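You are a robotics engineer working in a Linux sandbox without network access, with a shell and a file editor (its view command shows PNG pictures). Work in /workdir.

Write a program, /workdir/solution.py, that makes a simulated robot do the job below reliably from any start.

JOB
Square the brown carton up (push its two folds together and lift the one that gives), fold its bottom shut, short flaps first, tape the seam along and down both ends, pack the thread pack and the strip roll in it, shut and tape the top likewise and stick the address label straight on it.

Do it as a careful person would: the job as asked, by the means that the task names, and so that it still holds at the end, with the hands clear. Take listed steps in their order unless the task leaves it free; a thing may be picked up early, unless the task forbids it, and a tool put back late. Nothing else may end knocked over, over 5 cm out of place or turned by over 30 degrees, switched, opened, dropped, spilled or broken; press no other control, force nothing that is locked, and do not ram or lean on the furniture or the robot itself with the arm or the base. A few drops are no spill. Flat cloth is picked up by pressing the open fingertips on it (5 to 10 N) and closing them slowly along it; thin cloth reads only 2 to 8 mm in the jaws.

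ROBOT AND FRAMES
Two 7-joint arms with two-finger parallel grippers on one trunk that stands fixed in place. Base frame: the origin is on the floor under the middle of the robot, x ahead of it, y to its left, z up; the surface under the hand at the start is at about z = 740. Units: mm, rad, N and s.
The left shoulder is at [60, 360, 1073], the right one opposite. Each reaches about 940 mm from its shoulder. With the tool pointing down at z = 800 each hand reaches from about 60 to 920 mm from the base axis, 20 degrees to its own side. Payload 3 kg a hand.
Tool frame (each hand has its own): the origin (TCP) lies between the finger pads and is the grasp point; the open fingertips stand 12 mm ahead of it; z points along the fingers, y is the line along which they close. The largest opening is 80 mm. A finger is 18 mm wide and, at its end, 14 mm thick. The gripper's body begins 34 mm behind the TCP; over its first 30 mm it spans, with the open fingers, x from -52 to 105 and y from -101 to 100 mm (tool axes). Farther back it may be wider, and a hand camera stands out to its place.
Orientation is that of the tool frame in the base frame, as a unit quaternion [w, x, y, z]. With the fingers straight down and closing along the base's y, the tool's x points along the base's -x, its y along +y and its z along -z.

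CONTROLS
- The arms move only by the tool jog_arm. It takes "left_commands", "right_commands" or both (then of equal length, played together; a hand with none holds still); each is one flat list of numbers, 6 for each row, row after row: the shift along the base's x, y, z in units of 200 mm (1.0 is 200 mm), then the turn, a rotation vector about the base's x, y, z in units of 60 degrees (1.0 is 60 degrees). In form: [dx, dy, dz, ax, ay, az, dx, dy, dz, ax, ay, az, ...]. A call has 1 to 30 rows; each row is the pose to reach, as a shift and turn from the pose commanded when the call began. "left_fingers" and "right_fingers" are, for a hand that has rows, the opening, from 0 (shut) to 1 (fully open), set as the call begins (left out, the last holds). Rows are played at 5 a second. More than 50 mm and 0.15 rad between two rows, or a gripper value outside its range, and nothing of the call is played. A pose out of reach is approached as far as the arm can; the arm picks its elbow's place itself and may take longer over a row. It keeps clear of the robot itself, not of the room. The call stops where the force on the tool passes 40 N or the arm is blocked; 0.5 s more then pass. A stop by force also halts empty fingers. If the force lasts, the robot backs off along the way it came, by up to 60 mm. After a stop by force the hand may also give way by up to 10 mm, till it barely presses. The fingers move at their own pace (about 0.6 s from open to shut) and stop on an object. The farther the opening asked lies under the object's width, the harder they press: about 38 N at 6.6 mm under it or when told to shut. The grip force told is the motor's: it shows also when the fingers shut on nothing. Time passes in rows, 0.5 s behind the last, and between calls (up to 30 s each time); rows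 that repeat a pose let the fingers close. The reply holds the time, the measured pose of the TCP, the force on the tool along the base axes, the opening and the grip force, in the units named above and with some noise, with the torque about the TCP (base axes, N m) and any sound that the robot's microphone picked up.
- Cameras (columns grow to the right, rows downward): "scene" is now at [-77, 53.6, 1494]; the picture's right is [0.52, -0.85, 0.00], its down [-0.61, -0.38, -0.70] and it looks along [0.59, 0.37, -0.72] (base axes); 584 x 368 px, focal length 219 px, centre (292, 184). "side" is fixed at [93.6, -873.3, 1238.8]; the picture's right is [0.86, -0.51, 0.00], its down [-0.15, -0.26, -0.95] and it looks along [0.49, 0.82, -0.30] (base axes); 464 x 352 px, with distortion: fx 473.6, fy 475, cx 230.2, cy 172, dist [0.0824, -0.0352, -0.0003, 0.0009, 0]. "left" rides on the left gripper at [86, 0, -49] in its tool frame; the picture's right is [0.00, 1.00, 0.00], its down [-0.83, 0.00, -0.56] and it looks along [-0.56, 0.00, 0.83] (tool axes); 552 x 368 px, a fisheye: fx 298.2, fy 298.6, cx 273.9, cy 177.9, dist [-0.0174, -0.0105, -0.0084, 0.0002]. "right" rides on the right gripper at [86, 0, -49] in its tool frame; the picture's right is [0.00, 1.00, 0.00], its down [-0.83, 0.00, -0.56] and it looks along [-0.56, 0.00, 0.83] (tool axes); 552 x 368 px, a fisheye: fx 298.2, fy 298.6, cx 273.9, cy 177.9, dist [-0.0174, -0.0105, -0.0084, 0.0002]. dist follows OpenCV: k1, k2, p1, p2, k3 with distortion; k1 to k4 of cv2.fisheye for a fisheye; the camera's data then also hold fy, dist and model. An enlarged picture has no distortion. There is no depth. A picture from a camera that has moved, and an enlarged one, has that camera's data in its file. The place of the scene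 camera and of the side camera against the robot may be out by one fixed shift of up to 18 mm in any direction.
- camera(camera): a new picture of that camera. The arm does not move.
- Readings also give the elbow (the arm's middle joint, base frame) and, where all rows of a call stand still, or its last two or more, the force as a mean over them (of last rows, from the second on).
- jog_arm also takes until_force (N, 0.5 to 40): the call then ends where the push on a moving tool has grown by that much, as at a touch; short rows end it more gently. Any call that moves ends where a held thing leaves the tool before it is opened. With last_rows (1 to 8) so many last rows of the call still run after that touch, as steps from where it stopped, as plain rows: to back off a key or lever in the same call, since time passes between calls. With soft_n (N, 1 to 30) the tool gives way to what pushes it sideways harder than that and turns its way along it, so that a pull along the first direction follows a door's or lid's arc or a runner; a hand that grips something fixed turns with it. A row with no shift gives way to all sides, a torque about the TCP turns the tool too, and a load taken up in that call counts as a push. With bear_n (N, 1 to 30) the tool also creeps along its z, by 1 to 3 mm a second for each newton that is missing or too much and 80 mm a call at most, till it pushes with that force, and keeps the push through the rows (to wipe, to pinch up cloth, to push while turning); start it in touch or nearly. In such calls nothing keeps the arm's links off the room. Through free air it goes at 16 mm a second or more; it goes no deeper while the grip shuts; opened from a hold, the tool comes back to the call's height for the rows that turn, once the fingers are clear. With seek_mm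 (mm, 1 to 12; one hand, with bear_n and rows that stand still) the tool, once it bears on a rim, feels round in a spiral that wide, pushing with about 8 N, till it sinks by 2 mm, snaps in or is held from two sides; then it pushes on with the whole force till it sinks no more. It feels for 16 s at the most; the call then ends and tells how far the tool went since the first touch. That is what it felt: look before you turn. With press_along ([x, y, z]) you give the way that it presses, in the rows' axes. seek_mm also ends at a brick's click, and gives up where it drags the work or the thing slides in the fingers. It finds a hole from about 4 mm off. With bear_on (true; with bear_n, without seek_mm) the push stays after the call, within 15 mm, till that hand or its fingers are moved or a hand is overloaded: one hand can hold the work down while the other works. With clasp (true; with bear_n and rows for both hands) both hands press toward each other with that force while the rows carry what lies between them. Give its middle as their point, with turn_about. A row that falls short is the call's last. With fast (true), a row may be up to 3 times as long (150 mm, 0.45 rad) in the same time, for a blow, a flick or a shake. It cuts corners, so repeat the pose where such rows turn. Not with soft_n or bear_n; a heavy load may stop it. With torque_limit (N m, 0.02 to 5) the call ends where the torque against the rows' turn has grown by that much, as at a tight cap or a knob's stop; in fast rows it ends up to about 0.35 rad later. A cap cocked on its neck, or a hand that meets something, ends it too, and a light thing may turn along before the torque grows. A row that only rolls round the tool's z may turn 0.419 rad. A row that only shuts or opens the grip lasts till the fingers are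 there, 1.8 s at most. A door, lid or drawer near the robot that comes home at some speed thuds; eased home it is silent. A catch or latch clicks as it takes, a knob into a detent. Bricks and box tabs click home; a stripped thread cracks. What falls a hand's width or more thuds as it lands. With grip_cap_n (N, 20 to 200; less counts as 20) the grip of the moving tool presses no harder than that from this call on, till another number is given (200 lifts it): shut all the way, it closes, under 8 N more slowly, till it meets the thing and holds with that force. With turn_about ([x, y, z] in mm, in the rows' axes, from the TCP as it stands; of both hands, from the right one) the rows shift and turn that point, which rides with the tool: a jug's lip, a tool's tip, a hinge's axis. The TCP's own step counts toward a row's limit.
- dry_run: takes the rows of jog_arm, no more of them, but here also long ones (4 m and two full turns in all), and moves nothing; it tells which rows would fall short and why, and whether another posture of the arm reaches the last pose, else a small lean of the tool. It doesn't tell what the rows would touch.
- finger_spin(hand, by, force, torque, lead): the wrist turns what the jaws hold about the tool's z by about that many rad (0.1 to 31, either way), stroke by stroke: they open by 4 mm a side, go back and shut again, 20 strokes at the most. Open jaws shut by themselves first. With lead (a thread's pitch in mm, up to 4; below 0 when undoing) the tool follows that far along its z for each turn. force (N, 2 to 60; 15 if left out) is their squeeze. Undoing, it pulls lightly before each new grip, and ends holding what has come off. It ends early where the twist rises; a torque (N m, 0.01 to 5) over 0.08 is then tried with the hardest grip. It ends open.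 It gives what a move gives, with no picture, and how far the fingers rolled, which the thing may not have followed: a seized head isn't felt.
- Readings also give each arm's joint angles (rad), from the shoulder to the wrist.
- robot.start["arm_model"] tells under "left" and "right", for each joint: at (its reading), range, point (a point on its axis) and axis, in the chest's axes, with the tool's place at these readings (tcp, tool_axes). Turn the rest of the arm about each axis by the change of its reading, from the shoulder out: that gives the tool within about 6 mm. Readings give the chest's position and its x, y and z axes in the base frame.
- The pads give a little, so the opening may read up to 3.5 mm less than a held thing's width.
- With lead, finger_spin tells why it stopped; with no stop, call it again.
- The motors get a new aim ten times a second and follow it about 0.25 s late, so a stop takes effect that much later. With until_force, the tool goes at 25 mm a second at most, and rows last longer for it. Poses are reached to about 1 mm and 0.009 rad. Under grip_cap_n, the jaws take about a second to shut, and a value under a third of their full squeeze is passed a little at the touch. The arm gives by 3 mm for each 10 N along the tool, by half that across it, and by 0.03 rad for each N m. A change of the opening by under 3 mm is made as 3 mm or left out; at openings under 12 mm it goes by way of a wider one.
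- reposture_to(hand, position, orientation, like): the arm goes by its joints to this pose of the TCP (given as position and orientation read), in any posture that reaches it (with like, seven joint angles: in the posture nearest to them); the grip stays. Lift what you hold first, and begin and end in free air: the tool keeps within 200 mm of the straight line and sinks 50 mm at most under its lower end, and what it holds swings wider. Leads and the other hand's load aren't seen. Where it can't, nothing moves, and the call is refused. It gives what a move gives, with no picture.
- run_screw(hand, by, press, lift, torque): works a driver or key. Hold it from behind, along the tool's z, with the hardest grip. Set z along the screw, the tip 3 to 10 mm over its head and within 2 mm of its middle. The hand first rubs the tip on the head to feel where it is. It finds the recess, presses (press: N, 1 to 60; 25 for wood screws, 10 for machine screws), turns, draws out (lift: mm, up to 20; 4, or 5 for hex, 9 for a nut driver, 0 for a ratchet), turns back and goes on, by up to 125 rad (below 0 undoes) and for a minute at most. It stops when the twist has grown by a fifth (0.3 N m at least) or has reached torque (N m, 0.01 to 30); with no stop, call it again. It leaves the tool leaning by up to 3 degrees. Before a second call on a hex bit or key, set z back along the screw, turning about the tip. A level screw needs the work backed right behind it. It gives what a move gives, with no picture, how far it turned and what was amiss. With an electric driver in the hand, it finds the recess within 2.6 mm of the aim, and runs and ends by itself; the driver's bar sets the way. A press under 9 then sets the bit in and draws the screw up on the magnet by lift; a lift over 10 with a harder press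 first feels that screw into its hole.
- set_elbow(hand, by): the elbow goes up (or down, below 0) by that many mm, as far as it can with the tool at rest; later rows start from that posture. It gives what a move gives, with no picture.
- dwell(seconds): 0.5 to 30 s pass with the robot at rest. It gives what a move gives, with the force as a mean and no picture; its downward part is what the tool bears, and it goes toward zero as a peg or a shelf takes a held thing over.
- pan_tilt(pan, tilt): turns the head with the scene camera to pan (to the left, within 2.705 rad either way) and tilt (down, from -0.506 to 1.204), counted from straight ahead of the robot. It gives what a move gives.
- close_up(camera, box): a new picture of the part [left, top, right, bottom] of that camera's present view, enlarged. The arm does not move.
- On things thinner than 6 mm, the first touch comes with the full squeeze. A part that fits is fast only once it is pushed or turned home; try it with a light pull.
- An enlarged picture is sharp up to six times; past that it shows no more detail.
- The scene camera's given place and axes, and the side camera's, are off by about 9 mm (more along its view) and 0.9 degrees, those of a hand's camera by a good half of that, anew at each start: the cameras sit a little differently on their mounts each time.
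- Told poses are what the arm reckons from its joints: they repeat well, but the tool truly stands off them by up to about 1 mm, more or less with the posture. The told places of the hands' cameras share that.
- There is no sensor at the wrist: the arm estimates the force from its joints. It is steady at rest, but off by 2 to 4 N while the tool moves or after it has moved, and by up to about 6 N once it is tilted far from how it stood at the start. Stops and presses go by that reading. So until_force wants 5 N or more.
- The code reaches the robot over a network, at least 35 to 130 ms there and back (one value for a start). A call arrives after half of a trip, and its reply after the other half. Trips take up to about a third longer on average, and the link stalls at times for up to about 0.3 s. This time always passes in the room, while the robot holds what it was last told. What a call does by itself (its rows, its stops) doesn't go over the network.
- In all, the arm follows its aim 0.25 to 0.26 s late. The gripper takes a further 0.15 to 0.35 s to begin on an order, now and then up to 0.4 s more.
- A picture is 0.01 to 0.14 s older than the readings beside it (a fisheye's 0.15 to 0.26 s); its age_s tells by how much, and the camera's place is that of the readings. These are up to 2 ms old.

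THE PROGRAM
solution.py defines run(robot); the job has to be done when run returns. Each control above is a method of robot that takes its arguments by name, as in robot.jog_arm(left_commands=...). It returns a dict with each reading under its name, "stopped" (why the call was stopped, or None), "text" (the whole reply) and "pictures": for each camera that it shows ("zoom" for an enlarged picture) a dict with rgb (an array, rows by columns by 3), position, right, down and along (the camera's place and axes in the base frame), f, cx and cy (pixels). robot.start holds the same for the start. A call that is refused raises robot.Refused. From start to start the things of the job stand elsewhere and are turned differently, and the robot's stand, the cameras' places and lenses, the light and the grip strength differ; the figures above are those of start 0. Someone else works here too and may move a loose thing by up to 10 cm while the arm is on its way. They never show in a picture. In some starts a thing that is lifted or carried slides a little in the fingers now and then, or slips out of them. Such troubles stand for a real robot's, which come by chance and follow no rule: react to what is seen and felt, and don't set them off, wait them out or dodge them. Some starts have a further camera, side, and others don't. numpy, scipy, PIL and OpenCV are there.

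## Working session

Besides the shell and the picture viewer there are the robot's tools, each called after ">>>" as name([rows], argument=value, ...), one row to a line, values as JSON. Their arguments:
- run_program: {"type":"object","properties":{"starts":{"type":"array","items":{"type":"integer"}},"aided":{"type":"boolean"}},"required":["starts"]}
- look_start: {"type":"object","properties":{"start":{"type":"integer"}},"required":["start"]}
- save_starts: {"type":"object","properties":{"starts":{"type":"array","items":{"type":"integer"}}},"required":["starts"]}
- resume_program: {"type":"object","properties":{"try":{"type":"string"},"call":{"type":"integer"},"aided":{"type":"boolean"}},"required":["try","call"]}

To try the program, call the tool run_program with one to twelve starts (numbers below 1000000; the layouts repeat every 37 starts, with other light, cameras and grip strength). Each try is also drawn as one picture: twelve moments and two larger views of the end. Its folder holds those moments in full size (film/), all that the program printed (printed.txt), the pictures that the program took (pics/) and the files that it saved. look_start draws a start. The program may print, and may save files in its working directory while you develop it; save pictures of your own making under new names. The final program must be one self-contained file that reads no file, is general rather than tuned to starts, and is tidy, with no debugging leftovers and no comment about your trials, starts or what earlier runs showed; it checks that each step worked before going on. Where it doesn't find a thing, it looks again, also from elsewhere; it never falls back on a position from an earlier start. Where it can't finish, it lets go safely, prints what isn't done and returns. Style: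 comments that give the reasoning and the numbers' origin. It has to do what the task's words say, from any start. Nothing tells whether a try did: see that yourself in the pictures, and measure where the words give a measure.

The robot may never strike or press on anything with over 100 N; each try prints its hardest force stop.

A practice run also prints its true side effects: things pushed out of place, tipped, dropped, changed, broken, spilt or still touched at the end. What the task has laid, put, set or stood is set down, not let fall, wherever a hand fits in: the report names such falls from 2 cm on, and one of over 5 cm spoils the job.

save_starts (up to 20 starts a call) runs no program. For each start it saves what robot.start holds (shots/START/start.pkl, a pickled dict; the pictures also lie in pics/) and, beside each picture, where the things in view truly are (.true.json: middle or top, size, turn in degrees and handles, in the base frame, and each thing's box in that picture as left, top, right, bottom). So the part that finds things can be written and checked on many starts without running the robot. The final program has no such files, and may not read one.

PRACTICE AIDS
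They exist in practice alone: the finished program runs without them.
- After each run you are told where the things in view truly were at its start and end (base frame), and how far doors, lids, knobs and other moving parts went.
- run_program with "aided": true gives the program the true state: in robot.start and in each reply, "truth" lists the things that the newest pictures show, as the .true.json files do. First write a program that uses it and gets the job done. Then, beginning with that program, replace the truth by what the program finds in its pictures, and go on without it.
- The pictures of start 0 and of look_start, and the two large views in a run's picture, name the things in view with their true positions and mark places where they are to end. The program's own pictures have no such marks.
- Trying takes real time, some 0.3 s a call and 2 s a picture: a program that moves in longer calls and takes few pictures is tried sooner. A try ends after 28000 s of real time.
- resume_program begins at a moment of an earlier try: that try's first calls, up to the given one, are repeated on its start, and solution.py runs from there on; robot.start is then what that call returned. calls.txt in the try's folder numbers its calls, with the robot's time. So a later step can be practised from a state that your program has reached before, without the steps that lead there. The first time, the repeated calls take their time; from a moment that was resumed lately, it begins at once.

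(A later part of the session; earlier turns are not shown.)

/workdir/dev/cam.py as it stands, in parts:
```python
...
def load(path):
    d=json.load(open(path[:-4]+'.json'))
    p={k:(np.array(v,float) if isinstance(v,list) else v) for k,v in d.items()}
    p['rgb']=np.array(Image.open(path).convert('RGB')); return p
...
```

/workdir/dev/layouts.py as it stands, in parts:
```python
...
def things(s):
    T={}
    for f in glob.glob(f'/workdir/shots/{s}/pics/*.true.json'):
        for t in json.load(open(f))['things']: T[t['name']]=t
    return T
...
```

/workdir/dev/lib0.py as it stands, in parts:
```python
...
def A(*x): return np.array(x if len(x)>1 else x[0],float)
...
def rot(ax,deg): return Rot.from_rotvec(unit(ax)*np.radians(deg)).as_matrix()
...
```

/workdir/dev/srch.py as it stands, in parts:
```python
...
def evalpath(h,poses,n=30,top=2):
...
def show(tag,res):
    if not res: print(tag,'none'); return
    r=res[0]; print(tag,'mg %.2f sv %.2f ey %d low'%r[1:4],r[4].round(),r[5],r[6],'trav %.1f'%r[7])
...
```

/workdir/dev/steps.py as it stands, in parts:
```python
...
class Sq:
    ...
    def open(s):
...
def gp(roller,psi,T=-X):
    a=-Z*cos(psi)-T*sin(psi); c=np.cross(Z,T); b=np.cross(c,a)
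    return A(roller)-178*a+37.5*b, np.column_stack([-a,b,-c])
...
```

View /workdir/start0/pics/000_scene.png

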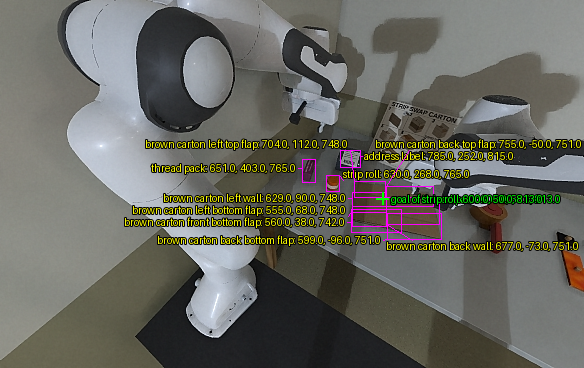

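```bash
cd /workdir; ls runs | tail -8; ls runs/042_start5 runs/042_start5/pics runs/041_start5; cat runs/041_start5/printed.txt; cat runs/042_start5/printed.txt; cat dev/kin.py dev/cam.py dev/srch.py dev/t2.py
```

```text
035_start5
036_start5
037_start5
038_start5
039_start5
040_start5
041_start5
042_start5
runs/041_start5:
calls.txt
film
film.png
log.jsonl
pics
printed.txt
solution.py

runs/042_start5:
calls.txt
film
film.png
log.jsonl
pics
printed.txt
solution.py

runs/042_start5/pics:
216_scene.json
216_scene.png
219_scene.json
219_scene.png
222_scene.json
222_scene.png
229_scene.json
229_scene.png
230_side.json
230_side.png
231_zoom.json
231_zoom.png
232_scene.json
232_scene.png
233_zoom.json
233_zoom.png
238_side.json
238_side.png
239_zoom.json
239_zoom.png
241_side.json
241_side.png
242_zoom.json
242_zoom.png
244_side.json
244_side.png
245_zoom.json
245_zoom.png
246_scene.json
246_scene.png
247_zoom.json
247_zoom.png
   TRUTH C [523.0, 70.0, 856.0] yaw -180.0 tilt 90 | bbf:89 btf:0 bw:91 fbf:89 lbf:97 ltf:0 lw:88 rbf:94 rtf:0 rw:88 | red tape gun {'centre': [636.0, -409.0, 769.0], 'size': [307.0, 125.0, 58.0], 'yaw': 35.0, 'tilt': 0, 'handles': [[569.0, -476.0, 769.0]]}
#3 repost right [ 614.7 -444.6  920.7] [-1.045, 0.396, 0.915, 2.154, -0.443, 0.787, -0.461] [201.1, -472.9, 1344.7] 
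#6 229.4 r [ 614.4 -444.2  770.2] err [-0.5 -0.3  0.2] F [-2.1 -1.1  7.6] op 22.1 ey -511.9 
#7 232.7 r [ 614.7 -444.  1070.1] err [-0.2 -0.1  0.1] F [ 1.1  0.  -2.1] op 22.1 ey -398.0 
#8 repost right [ 779.2 -200.  1105.5] [0.239, 0.757, -0.464, 1.368, 1.798, 1.824, 1.515] [332.1, -332.0, 1251.9] 
#12 244.3 r [744.6  -2.3 995.6] err [ 1.2 -0.3  0.1] F [ 3.9 -0.7 -3.3] op 22.1 ey -254.1 
     roller [633.7  -2.1 851.4] psi -25.7 tau [-0.04, -0.41, 0.13]
#13 247.3 r [ 743.8   -2.4 1050.3] err [ 0.4 -0.4  0.8] F [ 2.7  1.2 -2.8] op 22.1 ey -256.0 
     roller [631.9  -2.  906.9] psi -26.1 tau [0.13, -0.25, 0.07]
#14 249.3 r [ 732.7   -1.9 1060.4] err [-0.5  0.1 -0.4] F [ 1.1  0.6 -2.9] op 22.1 ey -257.0 
     roller [629.8  -2.1 910.4] psi -22.6 tau [-0.01, 0.07, 0.21]
#15 251.3 r [ 720.1   -1.7 1070.4] err [-0.2  0.3  0.2] F [ 0.6  0.9 -2.9] op 22.1 ey -259.0 
     roller [627.7  -2.  913.7] psi -18.6 tau [0.1, 0.08, 0.09]
#16 253.3 r [ 705.5   -1.9 1076.5] err [-0.3  0.1  0. ] F [-1.   1.2 -2.7] op 22.1 ey -260.8 
     roller [626.2  -1.9 912.8] psi -14.0 tau [-0.01, 0.14, 0.02]
#17 256.4 r [ 652.    -1.7 1083.3] err [-0.2  0.3  2.7] F [1.1 0.5 4.2] op 22.1 ey -272.1 heard: rip, rip
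     roller [579.2  -2.7 916.6] psi -11.7 tau [0.09, 0.46, 0.18]
   TRUTH C [523.0, 69.0, 856.0] yaw -180.0 tilt 90 | bbf:90 btf:1 bw:91 fbf:90 lbf:97 ltf:0 lw:88 rbf:95 rtf:0 rw:88 | red tape gun {'centre': [662.0, 0.0, 1043.0], 'size': [307.0, 125.0, 58.0], 'yaw': -180.0, 'tilt': 90, 'handles': [[664.0, 0.0, 1139.0]]}
#21 258.6 l [454.7  -0.8 935.1] err [-0.3  0.2  0.1] F [ 0.7 -0.2  0.4] op 60.0 ey 281.8 
   TRUTH C [523.0, 69.0, 856.0] yaw -180.0 tilt 90 | bbf:90 btf:0 bw:91 fbf:90 lbf:97 ltf:0 lw:88 rbf:95 rtf:0 rw:88
   TRUTH C [523.0, 69.0, 856.0] yaw -180.0 tilt 90 | bbf:90 btf:0 bw:91 fbf:90 lbf:97 ltf:0 lw:88 rbf:95 rtf:0 rw:88
#25 266.5 r [ 519.7   -2.  1097. ] err [0.  0.  1.3] F [-0.4  1.   5.8] op 22.1 ey -317.9 heard: rip, rip, rip
     roller [519.3  -2.2 915.1] psi 11.8 tau [0.03, 0.11, -0.04]
   TRUTH C [523.0, 70.0, 856.0] yaw -180.0 tilt 90 | bbf:90 btf:0 bw:91 fbf:90 ftf:0 lbf:97 lw:88 rbf:95 rtf:0 rw:88
RESUME 28
#2 274.7 r [ 335.7   -2.2 1066.3] err [ 0.  -0.2  0.6] F [-0.5 -0.4 -0.3] op 22.1 ey -390.9 heard: rip, rip
     roller [431.1  -2.6 911.4] psi 43.5 tau [0.1, 0.01, 0.11]
   TRUTH C [523.0, 70.0, 856.0] yaw -180.0 tilt 90 | bbf:90 btf:0 bw:91 fbf:90 lbf:97 ltf:0 lw:88 rbf:95 rtf:0 rw:88
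#5 280.1 l [605.6  -2.7 916. ] err [ 0.6 -1.7  8. ] F [-3.7  4.1 14.8] op 60.0 ey 248.9 
   TRUTH C [523.0, 69.0, 856.0] yaw -180.0 tilt 90 | bbf:90 btf:1 bw:91 fbf:90 lbf:97 ltf:0 lw:88 rbf:95 rtf:0 rw:88
#7 283.4 r [ 292.9   -1.7 1046.2] err [-0.8  0.3 -0.4] F [-0.6  1.  -1.7] op 22.1 ey -397.0 
     roller [411.2  -1.5 908. ] psi 52.5 tau [-0.02, 0.32, 0.25]
#8 285.4 r [ 280.4   -2.3 1037.7] err [-0.7 -0.3 -0. ] F [-0.8  0.6 -4.1] op 22.1 ey -395.9 
     roller [410.3  -1.8 910.4] psi 57.5 tau [0.16, 0.34, 0.09]
#9 287.4 r [ 269.7   -2.2 1026.5] err [-0.6 -0.2  0.4] F [ 0.1  1.  -4.1] op 22.1 ey -392.1 
     roller [409.6  -1.6 910.3] psi 62.2 tau [0.14, 0.27, 0.23]
#10 289.5 r [ 261.5   -2.4 1013.2] err [-0.8 -0.4  0.5] F [ 0.8  0.1 -1.1] op 22.1 ey -382.0 
     roller [409.2  -1.9 907. ] psi 66.2 tau [-0.23, 0.36, 0.27]
#11 291.3 r [256.3   0.1 993.4] err [-6.   2.1  5.7] F [-19.    0.3  14.6] op 22.9 ey -361.0 
     roller [409.    1.9 894.5] psi 69.0 tau [-0.01, -0.92, 0.01]
#12 293.3 r [256.2  -0.1 963.8] err [-6.1  1.9  6.1] F [-20.5  -0.2  13.9] op 26.2 ey -329.0 
     roller [411.4   0.8 868.9] psi 70.5 tau [0.05, -1.85, -0.12]
   TRUTH C [533.0, 69.0, 856.0] yaw -178.0 tilt 90 | bbf:90 btf:0 bw:91 fbf:90 lbf:97 ltf:0 lw:89 rbf:95 rtf:0 rw:89
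RESUME 17
#18 296.6 r [277.1  -0.3 989.2] err [-6.4  1.7  7.9] F [-23.3  -2.6  22.6] op 26.4 ey -349.0 
     roller [415.6   0.6 871.3] psi 61.5 tau [-0.37, -2.07, -0.54]
#19 298.6 r [ 293.8    0.7 1003.4] err [0. 0. 0.] F [ 1.2 -0.4 -2.1] op 22.8 ey -356.1 stopped in row 7 (right hand): the force on the tool passed its limit at 42 N (the readings are from after the stop)
     roller [419.1   1.2 871.5] psi 55.4 tau [-0.16, 0.32, 0.25]
#20 300.4 r [ 313.    -2.2 1004.7] err [-0.2 -0.2  0.4] F [-0.4 -0.5 -3.3] op 22.8 ey -351.2 
     roller [413.5  -1.9 853.1] psi 45.4 tau [-0.13, 0.29, 0.17]
#21 302.0 r [ 324.5   -2.6 1012.7] err [-0.3 -0.6  0.8] F [-2.6 -0.9 -3.5] op 22.8 ey -353.0 
     roller [411.4  -2.5 852.9] psi 40.4 tau [-0.01, 0.32, -0.11]
#24 304.2 r [ 302.4   -2.  1012.7] err [-0.6  0.   0.8] F [ 1.1  0.7 -3.6] op 22.6 ey -363.1 
     roller [382.9  -2.4 849.6] psi 38.2 tau [0.17, 0.31, 0.29]
#27 307.4 r [ 267.5   -2.2 1027.3] err [-0.5 -0.2  0.4] F [ 0.1  0.8 -2.8] op 22.6 ey -393.0 heard: snap
     roller [348.2  -2.7 864.3] psi 38.2 tau [0.05, 0.28, 0.14]
import numpy as np, pickle
from scipy.spatial.transform import Rotation as Rot
ST=pickle.load(open('/workdir/shots/0/start.pkl','rb')); MODEL=ST['arm_model']; CH=np.array([0,0,1073.1])
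def rodr(a,t):
    K=np.array([[0,-a[2],a[1]],[a[2],0,-a[0]],[-a[1],a[0],0]]); return np.eye(3)+np.sin(t)*K+(1-np.cos(t))*K@K
def fk(h,q):
    m=MODEL[h]; R=np.eye(3); t=CH.copy(); pts=[];axs=[]
    for i in range(7):
        a=np.array(m['axis'][i]); a=a/np.linalg.norm(a); p=np.array(m['point'][i])
        pts.append(R@p+t); axs.append(R@a)
        Ri=rodr(a,q[i]-m['at'][i]); t=R@(p-Ri@p)+t; R=R@Ri
    return R@np.array(m['tcp'])+t, R@np.array(m['tool_axes']).T, np.array(pts),np.array(axs)
if __name__=='__main__':
    np.set_printoptions(precision=2,suppress=True)
    for h,q in(('left',[-0.675, 0.609, 0.984, 2.569, 0.248, 0.101, -1.653]),('right',[-0.831, 0.559, 1.011, 2.601, 0.428, 0.183, -1.904]),('left',[0]*7),('right',[0]*7)):
        p,R,pts,ax=fk(h,q); print(h,p,'\n',R,'\n',np.hstack([pts,ax]))
LO={h:np.array(MODEL[h]['range'])[:,0] for h in('left','right')}; HI={h:np.array(MODEL[h]['range'])[:,1] for h in('left','right')}
def jac(h,q):
    p,R,pts,ax=fk(h,q); return p,R,np.vstack([np.cross(ax,p-pts).T/1000,ax.T]),pts
def ik(h,q,p1,R1,it=6,W=None):
    q=np.array(q,float); W=np.ones(7) if W is None else W
    for _ in range(it):
        p,R,J,_=jac(h,q); e=np.r_[(p1-p)/1000,Rot.from_matrix(R1@R.T).as_rotvec()]
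        if np.abs(e).max()<2e-4: break
        JW=J*W; dq=JW.T@np.linalg.solve(JW@J.T+1e-4*np.eye(6),e); q=np.clip(q+dq,LO[h],HI[h])
    return q
def null(h,q):
    J=jac(h,q)[2]; return np.linalg.svd(J)[2][-1]
def solve_all(h,p,R,n=40,seed=0):
    rng=np.random.default_rng(seed); out=[]
    for _ in range(n):
        q=rng.uniform(LO[h],HI[h])*[.5,.6,.5,1,1,1,1]
        for it in range(60):
            p0,R0,J,_=jac(h,q); e=np.r_[(p-p0)/1000,Rot.from_matrix(R@R0.T).as_rotvec()]
            if np.abs(e).max()<3e-4: out.append(q); break
            dq=J.T@np.linalg.solve(J@J.T+1e-3*np.eye(6),e); dq*=min(1,.5/np.abs(dq).max()); q=np.clip(q+dq,LO[h],HI[h])
    return out
def margin(h,q): return np.minimum(q-LO[h],HI[h]-q).min()
def follow(h,q,poses):
    qs=[];err=0
    for p,R in poses:
        q=ik(h,q,p,R,it=10); p0,R0,_,_=fk(h,q); err=max(err,np.linalg.norm(p-p0),100*np.linalg.norm(Rot.from_matrix(R@R0.T).as_rotvec())); qs.append(q)
    return np.array(qs),err
def dense(poses,step=30,turn=.12):
    out=[poses[0]]
    for p,R in poses[1:]:
        p0,R0=out[-1]; rv=Rot.from_matrix(R@R0.T).as_rotvec(); m=max(1,int(np.ceil(max(np.linalg.norm(p-p0)/step,np.linalg.norm(rv)/turn))))
        out+=[(p0+(p-p0)*j/m,Rot.from_rotvec(rv*j/m).as_matrix()@R0) for j in range(1,m+1)]
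    return out
def best(h,poses,n=40,top=3,ymax=395):
    P=dense(poses); res=[]
    for q in solve_all(h,*P[0],n=n):
        qs,err=follow(h,q,P); pts=np.array([fk(h,x)[2] for x in qs])
        if err<2 and (h=='right' or pts[:,2:4,1].max()<ymax): res.append((min(margin(h,x) for x in qs),qs[0],qs[-1],pts[0,3],pts[-1,3],np.abs(np.diff(qs,axis=0)).max() if len(qs)>1 else 0))
    res.sort(key=lambda r:-r[0]); return res[:top]
import numpy as np, cv2, json
from PIL import Image
def load(path):
    d=json.load(open(path[:-4]+'.json'))
    p={k:(np.array(v,float) if isinstance(v,list) else v) for k,v in d.items()}
    p['rgb']=np.array(Image.open(path).convert('RGB')); return p
def project(p,P):
    d=np.asarray(P,float)-p['position']; x,y,z=d@p['right'],d@p['down'],d@p['along']
    fy=p.get('fy',p['f']); m=p.get('model')
    if m=='fisheye':
        r=np.hypot(x,y)+1e-9; t=np.arctan2(r,z); k=p['dist']; t2=t*t
        s=t*(1+t2*(k[0]+t2*(k[1]+t2*(k[2]+t2*k[3]))))/r; a,b=x*s,y*s
        a=np.where(t>1.3,1e3,a)
    else:
        z=np.maximum(z,1e-3); a,b=x/z,y/z
        if m:
            k=p['dist']; r2=a*a+b*b; s=1+r2*(k[0]+r2*(k[1]+r2*k[4]))
            a,b=a*s+2*k[2]*a*b+k[3]*(r2+2*a*a),b*s+k[2]*(r2+2*b*b)+2*k[3]*a*b
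    return np.stack([p['cx']+p['f']*a,p['cy']+fy*b],-1)
def ray(p,uv):
    uv=np.asarray(uv,float); a=(uv[...,0]-p['cx'])/p['f']; b=(uv[...,1]-p['cy'])/p.get('fy',p['f'])
    if p.get('model')=='fisheye':
        td=np.hypot(a,b)+1e-9; t=td.copy(); k=p['dist']
        for _ in range(8): t2=t*t; t=td/(1+t2*(k[0]+t2*(k[1]+t2*(k[2]+t2*k[3]))))
        a,b,c=a*np.sin(t)/td,b*np.sin(t)/td,np.cos(t)
    else: c=np.ones_like(a)
    d=a[...,None]*p['right']+b[...,None]*p['down']+c[...,None]*p['along']
    return d/np.linalg.norm(d,axis=-1,keepdims=True)
def onz(p,uv,z):
    d=ray(p,uv); return p['position']+d*((z-p['position'][2])/d[...,2:3])
def topview(p,z,x0,x1,y0,y1,res):
    xs=np.arange(x1,x0,-res); ys=np.arange(y1,y0,-res)
    P=np.stack([*np.meshgrid(xs,ys,indexing='ij'),np.full((len(xs),len(ys)),z)],-1)
    uv=project(p,P).astype(np.float32)
    return cv2.remap(p['rgb'],uv[...,0],uv[...,1],cv2.INTER_LINEAR)
from lib0 import *
import kin
np.set_printoptions(precision=2,suppress=True,linewidth=170)
def low(h,q):
    p,R,pts,ax=kin.fk(h,q); H=HULL@R.T+p
    sp=[(pts[5],60),(pts[5]+ax[5]*70,55),(pts[5]-ax[5]*70,55),(pts[6],55),(p-R[:,2]*130,55),(pts[6]-R[:,2]*40,45)]
    return H[:,2].min(),min(c[2]-r for c,r in sp)
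def evalpath(h,poses,n=30,top=2):
    P=kin.dense(poses); res=[]
    for q in kin.solve_all(h,*P[0],n=n):
        qs,err=kin.follow(h,q,P)
        if err>2: continue
        F=[kin.fk(h,x) for x in qs]; pts=np.array([f[2] for f in F])
        ey=pts[:,2:4,1].max() if h=='left' else -pts[:,2:4,1].min()
        if ey>(385 if h=='left' else 520): continue
        sv=min(np.linalg.svd(kin.jac(h,x)[2]*np.r_[3,3,3,1,1,1][:,None])[1][-1] for x in qs)
        mg=min(kin.margin(h,x) for x in qs); L=np.array([low(h,x) for x in qs]).min(0)
        if pts[:,3,2].min()<1050: continue
        res.append((min(mg,.5)+sv,mg,sv,ey,L,qs[0],qs[-1],np.abs(np.diff(qs,axis=0)).sum(0).max()))
    res.sort(key=lambda r:-r[0]); return res[:top]
def show(tag,res):
    if not res: print(tag,'none'); return
    r=res[0]; print(tag,'mg %.2f sv %.2f ey %d low'%r[1:4],r[4].round(),r[5],r[6],'trav %.1f'%r[7])
if __name__=='__main__':
  from multiprocessing import Pool
  def job(a):
    beta,cam,p0,h=a; sg=1 if h=='left' else -1; poses=[]
    for f in np.linspace(0,1,7):
        R=rot(Y,p0+90*f)@rot(X,-sg*beta)@down(-90*sg*cam)
        poses.append((A(470+45*f,20+sg*115,860+60*np.sin(np.pi*f)),R))
    return evalpath(h,poses,n=16)
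  J=[(b,c,p,h) for b,c in((42,1),(55,1),(67,-1),(80,-1)) for p in(-90,-45,-20,0) for h in('left','right')]
  for j,r in zip(J,Pool(8).map(job,J)): show(str(j),r)
from srch import *
from multiprocessing import Pool
def gp(roller,T,psi):
    a=-Z*np.cos(np.radians(psi))-T*np.sin(np.radians(psi)); c=np.cross(Z,T); b=np.cross(c,a)
    return roller-178*a+37.5*b, np.column_stack([-a,b,-c])
def job(a):
    cx,cy,top,yawT,p0,p1=a; T=rot(Z,yawT)@X; C=A(cx,cy,top)
    P=[gp(C-116*T-55*Z,T,p0),gp(C-116*T+12*Z,T,p0),gp(C-60*T+12*Z,T,-10),gp(C+60*T+12*Z,T,30),gp(C+116*T+12*Z,T,p1),gp(C+116*T-55*Z,T,p1)]
    return evalpath('right',P,n=20)
J=[(cx,cy,top,yaw,-45,70) for cx,cy in((500,0),(560,0),(520,-80)) for top in(904,835) for yaw in(180,90,-90,135,-135)]
for j,r in zip(J,Pool(2).map(job,J)): show(str(j),r)
```

```bash
cd /workdir; cat dev/mont.py; python3 dev/mont.py dev/m.png 3 1 runs/042_start5/pics/{231,233,239,242,245,247}_zoom.png; cat runs/041_start5/solution.py; cat runs/036_start5/solution.py; cat runs/035_start5/solution.py
```

```text
import sys,glob
from PIL import Image, ImageDraw
# usage: mont.py out cols scale files...
out,cols,sc=sys.argv[1],int(sys.argv[2]),float(sys.argv[3]); fs=sys.argv[4:]
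ims=[Image.open(f).convert('RGB') for f in fs]
ims=[im.resize((int(im.width*sc),int(im.height*sc)),Image.LANCZOS) for im in ims]
w=max(i.width for i in ims); h=max(i.height for i in ims)
M=Image.new('RGB',(w*cols,h*((len(ims)+cols-1)//cols)))
for i,im in enumerate(ims):
    ImageDraw.Draw(im).text((3,3),fs[i].split('/')[-1][:-4],fill=(255,255,0))
    M.paste(im,((i%cols)*w,(i//cols)*h))
M.save(out)
import sys,time; sys.path.insert(0,'/workdir/dev')
from steps import *
def run(robot):
    g=Rig(robot)
    try:
        g.cmd['left']=(A(455,-1,911),down(0))
        getgun(g)
        repost(g,'right',gp((670,-200,960),-25),[0.45,1.0,-0.4,1.3,2,1.57,1.4])
        g.move(right=gp((670,-2,940),-25),log=False)
        g.move(right=gp((645,-2,850),-25),step=20,log=False); g.move(left=((455,-1,909),None),hold=1,log=False)
        xf=623.5; xn=418; zt=904; y=-2; f=6
        g.move(right=gpf((xf+12,y,850),-25,X,f),step=3,hold=3); rol(g)
        g.move(right=gpf((xf+12,y,zt),-25,X,f),step=5,hold=1); rol(g)
        for t in(30,60,90):
            n=A(cos(t),0,sin(t)); g.move(right=gpf(A(xf,y,zt)+12*n,-25+t/9,n,f+t/45),step=3,hold=1); rol(g)
        g.move(right=gpf((xf-45,y,zt+12),-12,Z,8),step=5,hold=1); rol(g)
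        tr(g,'side',names=['red tape gun']); zat(g,'side',A(600,0,890),45)
        g.move(left=((455,-1,935),None),step=5); tr(g)
        g.move(left=[((455,0,1000),None),((455,230,1030),None)],log=False); tr(g)
        g.move(right=gpf((520,y,zt+12),12,Z,10),step=6,hold=1); rol(g); zat(g,'side',A(560,0,890),60); tr(g)
        print('RESUME',g.n)
    except Fail as e: print('FAIL',e)
import sys,time; sys.path.insert(0,'/workdir/dev')
from steps import *
def run(robot):
    g=Rig(robot)
    try:
        C=A(490,-1,904.5)
        go(g,[pairV(C,82,90),pairV(C,200,130)],log=False)
        g.move(right=(A(561.7,-1,1030),down(90)),rf=30,log=False)
        g.move(right=(A(561.7,-1,955),down(90)),step=15,log=False)
        g.move(right=(None,None),rf=0,hold=4,log=False)
        g.move(right=[(A(490-a/3,-1,955.5)+rot(Z,a)@A(71.7,0,0),down(90+a)) for a in range(-10,-91,-10)],hold=1,log=False)
        g.move(right=(None,None),rf=30,hold=3,log=False); tr(g)
        C=A(520,-1,902)
        g.move(right=[(A(520,-73,1020),None),(A(520,-200,1050),None)],log=False)
        for h in('left','right'): repost(g,h,pairF(C,200,90,70)[h],[0.1,0.4,0,2.4,1.6,1.3,0.3])
        go(g,[pairF(C,110,60,70)],lf=40,rf=40,log=False)
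        for a in(0,20,40,55,70,80,88,92):
            r=np.interp(a,[30,80],[58,42])
            st=go(g,[pairF(C,71.75-r*sin(a)+2*cos(a),r*cos(a)+2*sin(a)+9*sin(70)*np.interp(a,[10,40],[0,1]),70)],step=4,hold=2); tr(g)
            if st: break
        g.pic('side')
        go(g,[pairF(C,45,45,70),pairF(C,100,70,70),pairF(C,200,120,70)],step=15,log=False); tr(g)
        repost(g,'left',(A(460,0,1030),down(0)),[-0.3,0,0,2.3,0,1,-0.3])
        g.move(left=(A(455,-1,980),down(0)),lf=60,log=False)
        for z in(950,935,925,918,914,911):
            g.move(left=(A(455,-1,z),down(0)),step=4,hold=2); tr(g)
        g.pic('side'); print('RESUME',g.n)
    except Fail as e: print('FAIL',e)
import sys,time; sys.path.insert(0,'/workdir/dev')
from steps import *
def run(robot):
    g=Rig(robot)
    try:
        C=A(490,-1,904.5)
        go(g,[pairV(C,80,10),pairV(C,80,-10),pairV(C,82,-26)],step=5,hold=2); tr(g)
        for y,z in((84,-30),(86,-33),(89,-35),(92,-36),(95,-36)):
            st=go(g,[pairV(C,y,z)],step=3,hold=2,until_force=14); tr(g)
            if st: break
        go(g,[pairV(C,82,-15),pairV(C,82,30)],step=10,hold=2); tr(g)
    except Fail as e: print('FAIL',e)
```

View /workdir/dev/m.png

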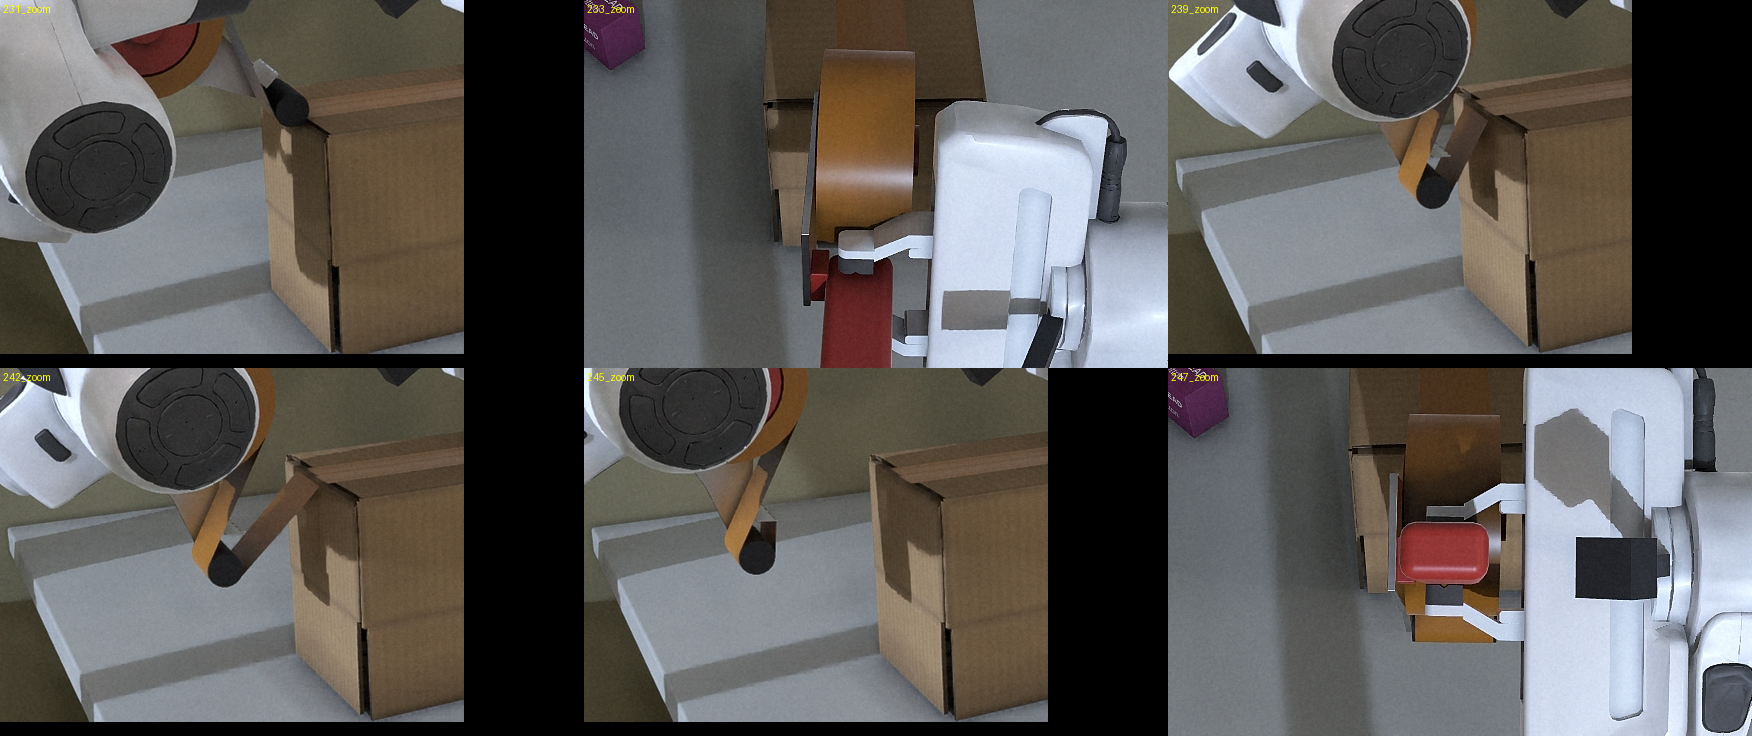

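```bash
cd /workdir; cat dev/layouts.py; python3 - <<'E'
import json,glob
for s in (0,5):
    fs=sorted(glob.glob(f'/workdir/shots/{s}/pics/*.true.json')); print(fs)
    seen=set()
    for f in fs:
        d=json.load(open(f))
        d=d if isinstance(d,list) else d.get('things',d)
        for t in d:
            if t['name'] not in seen and 'flap' not in t['name'] and 'wall' not in t['name']:
                seen.add(t['name']); print(t)
E
```

```text
import json,glob,numpy as np,cv2
def things(s):
    T={}
    for f in glob.glob(f'/workdir/shots/{s}/pics/*.true.json'):
        for t in json.load(open(f))['things']: T[t['name']]=t
    return T
if __name__=='__main__':
    S=0.2; W,H=240,190
    M=np.full((H*7,W*6,3),255,np.uint8)
    for s in range(37):
        T=things(s); im=np.full((H,W,3),235,np.uint8)
        px=lambda p:(int((600-p[1])*S),int((1120-p[0])*S))
        for x in(400,600,800): cv2.line(im,px((x,600)),px((x,-600)),(210,210,210))
        for y in(-200,0,200): cv2.line(im,px((200,y)),px((1100,y)),(210,210,210))
        def rect(c,yaw,a0,a1,b0,b1,col):
            r=np.radians(yaw); u=np.array([np.cos(r),np.sin(r)]); v=np.array([-u[1],u[0]]); c=np.array(c[:2])
            cv2.fillPoly(im,[np.array([px(c+a*u+b*v) for a,b in((a0,b0),(a1,b0),(a1,b1),(a0,b1))])],col)
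        if 'brown carton' in T:
            t=T['brown carton']; rect(t['centre'],t['yaw'],-100,240,-115,115,(90,130,170)); rect(t['centre'],t['yaw'],-100,40,-115,-45,(60,90,130))
        else: print(s,list(T))
        for n,col in(('thread pack',(160,40,140)),('strip roll',(0,120,255))):
            if n in T: t=T[n]; a,b=t['size'][:2]; rect(t['centre'],t['yaw'],-a/2,a/2,-b/2,b/2,col)
        if 'label feeder' in T: t=T['label feeder']; a,b=t['size'][:2]; rect(t['centre'],t['yaw'],-a/2,a/2,-b/2,b/2,(90,50,20))
        if 'address label' in T: t=T['address label']; a,b=t['size'][:2]; rect(t['centre'],t['yaw'],-a/2,a/2,-b/2,b/2,(255,255,255))
        if 'carton leaflet' in T: t=T['carton leaflet']; a,b=t['size'][:2]; rect(t['centre'],t['yaw'],-a/2,a/2,-b/2,b/2,(150,150,150))
        if 'red tape gun' in T:
            t=T['red tape gun']; rect(t['centre'],t['yaw'],-153,-20,-27,-5,(0,0,200)); rect(t['centre'],t['yaw'],-20,153,-62,62,(0,80,200))
        cv2.putText(im,str(s),(3,14),0,.5,(0,0,0)); cv2.rectangle(im,(0,0),(W-1,H-1),(0,0,0))
        M[s//6*H:s//6*H+H,s%6*W:s%6*W+W]=im
    cv2.imwrite('/workdir/dev/m.png',M)
['/workdir/shots/0/pics/000_left.true.json', '/workdir/shots/0/pics/000_right.true.json', '/workdir/shots/0/pics/000_scene.true.json', '/workdir/shots/0/pics/000_side.true.json']
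{'name': 'brown carton', 'centre': [638.0, 61.0, 742.0], 'size': [200.0, 91.0, 4.0], 'yaw': -74.0, 'tilt': 0, 'foot_top_z': [740.0, 743.0], 'box': [116, 84, 150, 143]}
{'name': 'thread pack', 'centre': [651.0, 403.0, 765.0], 'size': [105.0, 38.0, 50.0], 'yaw': 15.0, 'tilt': 0, 'foot_top_z': [740.0, 790.0], 'box': [274, 102, 318, 187]}
{'name': 'brown carton inside', 'top': [600.0, 50.0, 813.0], 'size': [188.0, 128.0], 'yaw': -74.0}
{'name': 'strip roll', 'centre': [630.0, 268.0, 765.0], 'size': [54.0, 54.0, 51.0], 'yaw': 160.0, 'tilt': 0, 'foot_top_z': [740.0, 791.0], 'box': [176, 106, 222, 157]}
{'name': 'address label', 'centre': [785.0, 252.0, 815.0], 'size': [76.0, 114.0, 0.0], 'yaw': -79.0, 'tilt': 0, 'foot_top_z': [814.0, 816.0], 'box': [161, 205, 230, 263]}
['/workdir/shots/5/pics/000_left.true.json', '/workdir/shots/5/pics/000_right.true.json', '/workdir/shots/5/pics/000_scene.true.json', '/workdir/shots/5/pics/000_side.true.json']
{'name': 'brown carton', 'centre': [635.0, 34.0, 742.0], 'size': [200.0, 91.0, 4.0], 'yaw': -87.0, 'tilt': 0, 'foot_top_z': [740.0, 743.0], 'box': [93, 169, 187, 218]}
{'name': 'thread pack', 'centre': [660.0, 242.0, 765.0], 'size': [105.0, 38.0, 50.0], 'yaw': -135.0, 'tilt': 0, 'foot_top_z': [740.0, 790.0], 'box': [212, 185, 283, 255]}
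{'name': 'brown carton inside', 'top': [595.0, 32.0, 813.0], 'size': [188.0, 128.0], 'yaw': -87.0}
{'name': 'strip roll', 'centre': [649.0, 352.0, 765.0], 'size': [54.0, 54.0, 51.0], 'yaw': -31.0, 'tilt': 0, 'foot_top_z': [740.0, 791.0], 'box': [304, 191, 345, 240]}
{'name': 'address label', 'centre': [835.0, 250.0, 815.0], 'size': [76.0, 114.0, 0.0], 'yaw': -98.0, 'tilt': 0, 'foot_top_z': [814.0, 816.0], 'box': [235, 291, 284, 325]}
```

View /workdir/start0/pics/000_side.png

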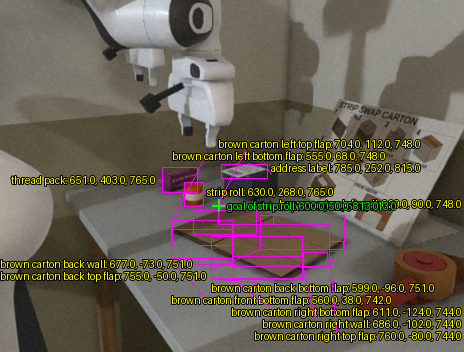

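```bash
cd /workdir/dev; python3 - <<'E'
from layouts import things
for s in range(37):
    T=things(s); o=[str(s)]
    for n in ('carton leaflet','red tape gun','address label','thread pack','strip roll'):
        t=T.get(n); o.append('%s %s %s'%(n.split()[-1],[int(v) for v in t['centre'][:2]],int(t['yaw'])) if t else '-')
    t=T.get('brown carton'); o.append('C %s %d'%([int(v) for v in t['centre'][:2]],t['yaw']) if t else '-')
    print(' | '.join(o))
print(things(0)['carton leaflet']); print(things(0).keys())
E
python3 layouts.py
```

```text
0 | - | - | label [785, 252] -79 | pack [651, 403] 15 | roll [630, 268] 160 | C [638, 61] -74
1 | leaflet [984, -55] -90 | gun [708, -309] 21 | label [892, 237] -88 | pack [607, 349] -176 | roll [660, 248] -144 | C [630, 64] -107
2 | leaflet [894, -76] -90 | gun [768, -380] -1 | label [749, 266] -120 | pack [590, 222] -59 | roll [719, 98] 25 | C [547, 21] -129
3 | - | - | label [921, 322] -112 | pack [578, 353] 93 | roll [729, 386] -108 | C [644, 91] -67
4 | - | gun [695, -384] 35 | label [779, 258] -86 | pack [641, 269] 51 | roll [637, 410] -19 | -
5 | - | - | label [835, 250] -98 | pack [660, 242] -135 | roll [649, 352] -31 | C [635, 34] -87
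6 | - | gun [638, -219] 5 | label [808, 402] -103 | pack [636, 417] -1 | roll [675, 326] 137 | C [690, 131] -102
7 | - | gun [642, -349] 31 | label [881, 262] -99 | pack [599, 278] -176 | roll [729, 147] 163 | -
8 | - | - | label [846, 242] -95 | pack [696, 313] -117 | roll [648, 175] -115 | C [690, -12] -82
9 | leaflet [942, -11] -91 | gun [654, -271] 11 | label [845, 319] -108 | pack [598, 414] -64 | roll [784, 158] 47 | -
10 | leaflet [924, -36] -90 | gun [633, -314] -8 | label [775, 305] -90 | pack [539, 451] -92 | roll [731, 447] 112 | C [577, 148] -98
11 | - | - | label [773, 365] -80 | pack [635, 247] -116 | roll [763, 218] 64 | C [698, 28] -114
12 | - | - | label [896, 324] -112 | pack [553, 395] 39 | roll [732, 265] 20 | -
13 | - | gun [523, -324] -14 | label [726, 297] -100 | pack [460, 223] -54 | roll [413, 332] 22 | -
14 | - | - | label [789, 267] -63 | pack [633, 261] 146 | roll [536, 391] -3 | C [636, 53] -67
15 | leaflet [782, -50] -92 | - | label [686, 255] -78 | pack [479, 334] -77 | roll [562, 255] -103 | C [565, 38] -90
16 | leaflet [958, -10] -92 | gun [661, -310] 11 | label [794, 379] -86 | pack [524, 247] 58 | roll [687, 449] -175 | -
17 | - | gun [599, -334] -3 | label [778, 250] -75 | pack [649, 334] -62 | roll [526, 283] 119 | -
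18 | - | - | label [711, 310] -98 | pack [402, 239] -134 | roll [730, 448] -15 | C [674, 71] -91
19 | - | - | label [868, 304] -80 | pack [668, 348] -64 | roll [538, 302] 15 | C [581, 113] -53
20 | - | gun [573, -272] 26 | label [735, 292] -100 | pack [565, 357] 48 | roll [445, 277] 7 | -
21 | - | - | label [816, 273] -96 | pack [664, 250] -151 | roll [603, 389] 79 | C [508, -39] 169
22 | - | gun [684, -318] 12 | label [815, 361] -81 | pack [601, 247] 115 | roll [772, 213] 8 | C [723, 24] -90
23 | - | - | label [845, 362] -73 | pack [605, 313] -172 | roll [739, 280] -11 | C [692, 36] -120
24 | - | - | label [706, 319] -66 | pack [504, 389] 107 | roll [456, 222] 135 | C [671, 47] -82
25 | leaflet [810, -59] -92 | - | label [763, 254] -58 | pack [551, 348] 120 | roll [486, 175] 92 | -
26 | - | - | label [726, 273] -117 | pack [592, 269] 63 | roll [412, 242] -154 | -
27 | leaflet [871, -55] -88 | - | label [734, 256] -93 | pack [612, 226] 165 | roll [421, 191] 92 | C [540, 24] -66
28 | - | - | label [716, 273] -89 | pack [573, 335] 64 | roll [603, 214] -172 | C [547, 29] -80
29 | - | - | label [760, 373] -91 | pack [474, 316] 138 | roll [669, 328] 144 | C [732, 55] 158
30 | - | gun [662, -274] 29 | label [822, 323] -112 | pack [716, 277] -72 | roll [606, 427] -39 | C [584, 145] -73
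31 | - | - | label [838, 356] -60 | pack [691, 377] 1 | roll [476, 244] 136 | -
32 | leaflet [1034, -5] -90 | gun [794, -326] 12 | label [927, 294] -86 | pack [754, 388] 20 | roll [545, 310] -95 | C [725, 93] -109
33 | leaflet [865, 7] -100 | - | label [788, 355] -71 | pack [655, 309] -44 | roll [491, 242] 6 | C [550, 52] -94
34 | - | - | label [841, 243] -73 | pack [733, 397] -56 | roll [595, 288] -60 | C [612, 102] -70
35 | - | - | label [759, 256] -89 | pack [647, 423] 77 | roll [466, 188] -87 | C [633, -5] -67
36 | leaflet [866, 16] -86 | gun [639, -337] -12 | label [706, 315] -82 | pack [566, 339] 78 | roll [476, 318] -167 | C [544, 80] -82
4 ['thread pack', 'brown carton inside', 'strip roll', 'address label', 'brown carton back wall', 'brown carton back top flap', 'brown carton back bottom flap', 'brown carton right bottom flap', 'brown carton front top flap', 'brown carton left wall', 'brown carton left top flap', 'brown carton front bottom flap', 'red tape gun', 'brown carton left bottom flap']
7 ['thread pack', 'brown carton inside', 'strip roll', 'address label', 'brown carton back top flap', 'brown carton back wall', 'brown carton front top flap', 'brown carton right top flap', 'brown carton left top flap', 'brown carton right wall', 'brown carton left wall', 'brown carton back bottom flap', 'brown carton right bottom flap', 'brown carton front bottom flap', 'brown carton left bottom flap', 'red tape gun']
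9 ['thread pack', 'brown carton inside', 'strip roll', 'address label', 'carton leaflet', 'brown carton left bottom flap', 'brown carton back top flap', 'brown carton front bottom flap', 'brown carton front top flap', 'brown carton left top flap', 'red tape gun', 'brown carton left wall', 'brown carton back wall', 'brown carton back bottom flap']
12 ['thread pack', 'brown carton inside', 'strip roll', 'address label', 'brown carton right bottom flap', 'brown carton back bottom flap', 'brown carton left bottom flap', 'brown carton back wall', 'brown carton front bottom flap', 'brown carton left wall', 'brown carton back top flap']
13 ['thread pack', 'brown carton inside', 'strip roll', 'address label', 'brown carton back bottom flap', 'brown carton back wall', 'brown carton right bottom flap', 'brown carton right wall', 'brown carton front bottom flap', 'brown carton left bottom flap', 'brown carton left wall', 'brown carton back top flap', 'brown carton right top flap', 'brown carton front top flap', 'brown carton left top flap', 'red tape gun']
16 ['thread pack', 'brown carton inside', 'strip roll', 'address label', 'brown carton back wall', 'brown carton back bottom flap', 'brown carton right bottom flap', 'brown carton back top flap', 'brown carton front bottom flap', 'brown carton left wall', 'brown carton left bottom flap', 'brown carton front top flap', 'brown carton left top flap', 'red tape gun', 'carton leaflet']
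17 ['thread pack', 'brown carton inside', 'strip roll', 'address label', 'brown carton back top flap', 'brown carton right top flap', 'brown carton back wall', 'brown carton front top flap', 'brown carton left top flap', 'brown carton right wall', 'brown carton left wall', 'red tape gun', 'brown carton back bottom flap', 'brown carton right bottom flap', 'brown carton left bottom flap', 'brown carton front bottom flap']
20 ['thread pack', 'brown carton inside', 'strip roll', 'address label', 'brown carton left top flap', 'brown carton front top flap', 'brown carton left wall', 'brown carton back top flap', 'brown carton right top flap', 'brown carton back wall', 'brown carton left bottom flap', 'brown carton front bottom flap', 'red tape gun', 'brown carton right wall', 'brown carton back bottom flap', 'label feeder']
25 ['thread pack', 'brown carton inside', 'strip roll', 'address label', 'brown carton back wall', 'brown carton back top flap', 'brown carton front top flap', 'brown carton left wall', 'brown carton left top flap', 'brown carton right wall', 'brown carton right top flap', 'brown carton back bottom flap', 'brown carton front bottom flap', 'brown carton left bottom flap', 'brown carton right bottom flap', 'carton leaflet']
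26 ['thread pack', 'brown carton inside', 'strip roll', 'address label', 'brown carton back top flap', 'brown carton back wall', 'brown carton right top flap', 'brown carton right wall', 'brown carton front top flap', 'brown carton back bottom flap', 'brown carton left top flap', 'brown carton right bottom flap', 'brown carton left wall', 'brown carton front bottom flap', 'brown carton left bottom flap', 'label feeder']
31 ['thread pack', 'brown carton inside', 'strip roll', 'address label', 'brown carton right wall', 'brown carton back wall', 'brown carton right top flap', 'brown carton right bottom flap', 'brown carton back top flap', 'brown carton back bottom flap', 'brown carton front top flap', 'brown carton front bottom flap', 'brown carton left wall', 'brown carton left top flap', 'brown carton left bottom flap']Traceback (most recent call last):
  File "<stdin>", line 8, in <module>
KeyError: 'carton leaflet'
```

View /workdir/dev/m.png

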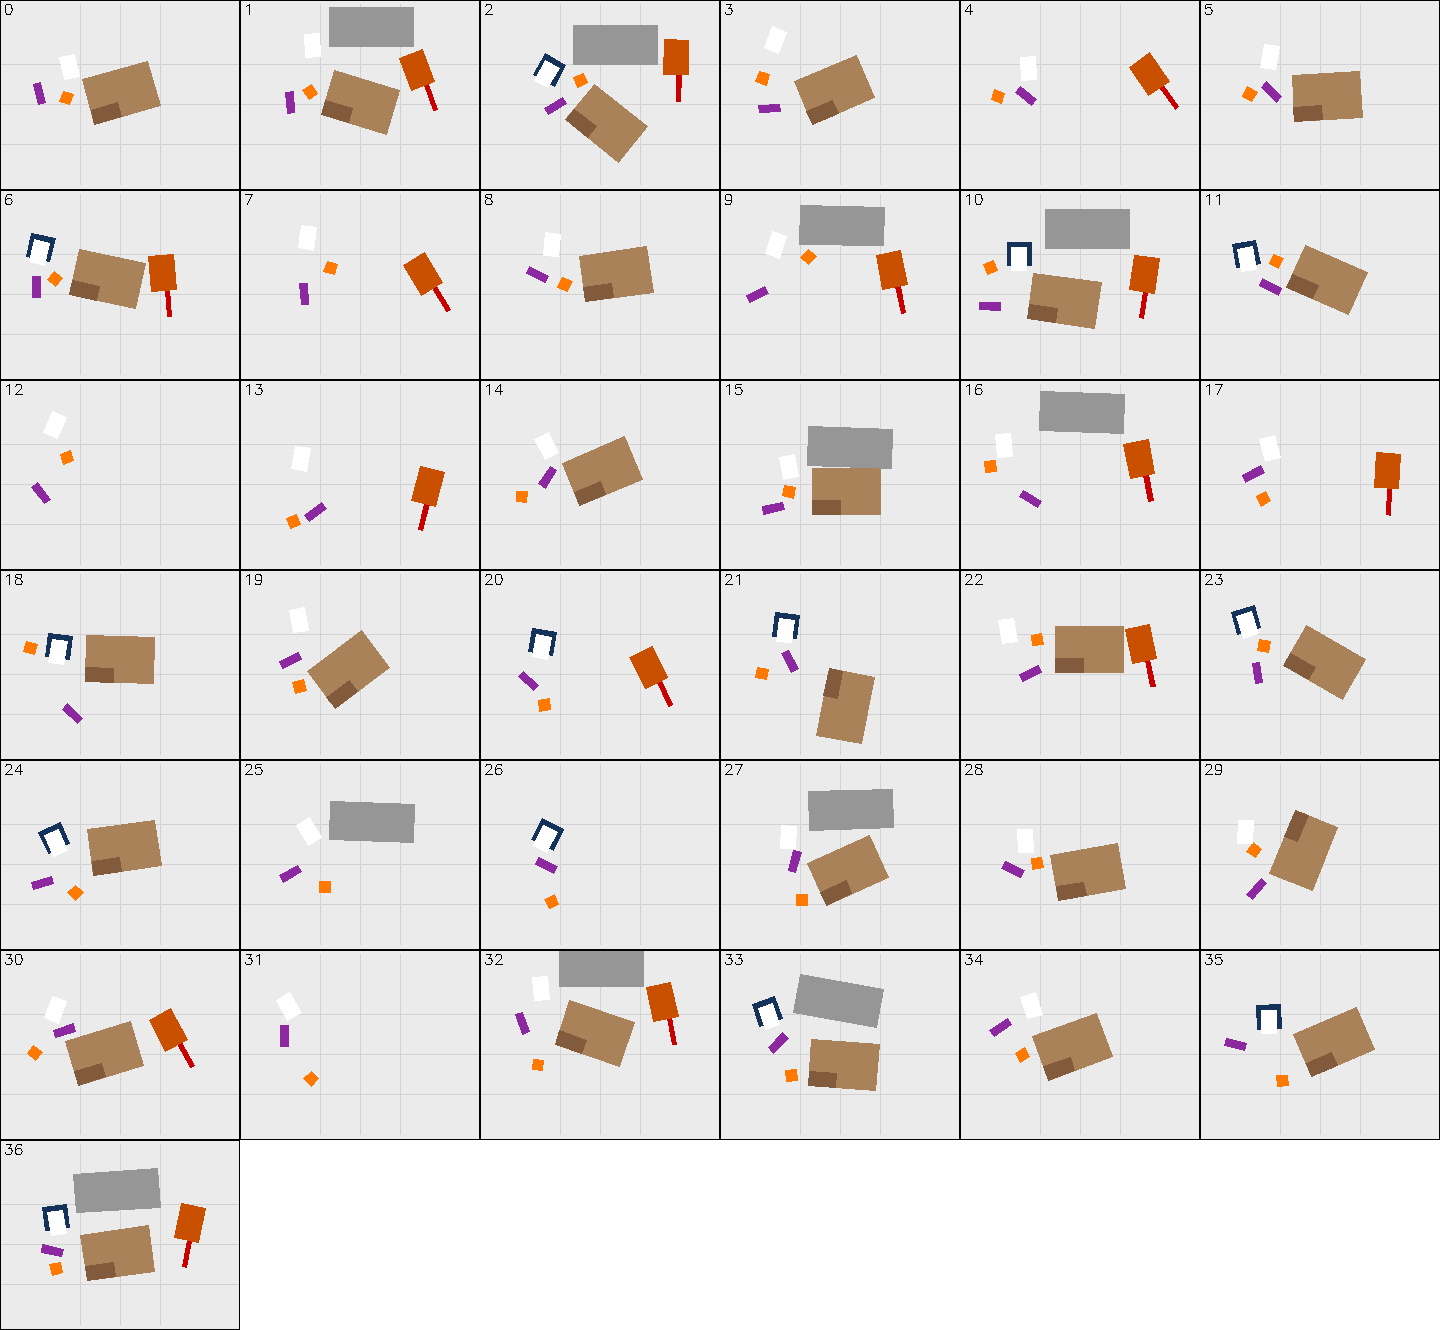

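```bash
cd /workdir/dev; cat > t4.py <<'E'
from srch import *
from steps import gp
from multiprocessing import Pool
def job(a):
    cx,cy,top,yawT,p0,p1=a; T=rot(Z,yawT)@X; C=A(cx,cy,top)
    P=[gp(C-116*T-55*Z,p0,T),gp(C-116*T+12*Z,p0,T),gp(C-90*T+12*Z,-15,T),gp(C+30*T+12*Z,12,T),gp(C+116*T+12*Z,45,T),gp(C+130*T+0*Z,p1,T),gp(C+116*T-55*Z,p1,T),gp(C+126*T-55*Z,35,T)]
    return evalpath('right',P,n=20)
J=[(cx,cy,top,yaw,-55,75) for cx,cy in((480,30),(520,0),(560,-30)) for top in(904,835) for yaw in(150,135,120,105)]
for j,r in zip(J,Pool(2).map(job,J)): show(str(j),r)
E
time python3 t4.py
```

```text
(480, 30, 904, 150, -55, 75) none
(480, 30, 904, 135, -55, 75) none
(480, 30, 904, 120, -55, 75) none
(480, 30, 904, 105, -55, 75) none
(480, 30, 835, 150, -55, 75) none
(480, 30, 835, 135, -55, 75) none
(480, 30, 835, 120, -55, 75) none
(480, 30, 835, 105, -55, 75) none
(520, 0, 904, 150, -55, 75) none
(520, 0, 904, 135, -55, 75) none
(520, 0, 904, 120, -55, 75) none
(520, 0, 904, 105, -55, 75) none
(520, 0, 835, 150, -55, 75) none
(520, 0, 835, 135, -55, 75) none
(520, 0, 835, 120, -55, 75) none
(520, 0, 835, 105, -55, 75) none
(560, -30, 904, 150, -55, 75) none
(560, -30, 904, 135, -55, 75) none
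(560, -30, 904, 120, -55, 75) none
(560, -30, 904, 105, -55, 75) none
(560, -30, 835, 150, -55, 75) none
(560, -30, 835, 135, -55, 75) none
(560, -30, 835, 120, -55, 75) none
(560, -30, 835, 105, -55, 75) none
real	0m9.150s
user	0m17.371s
sys	0m0.089s
```

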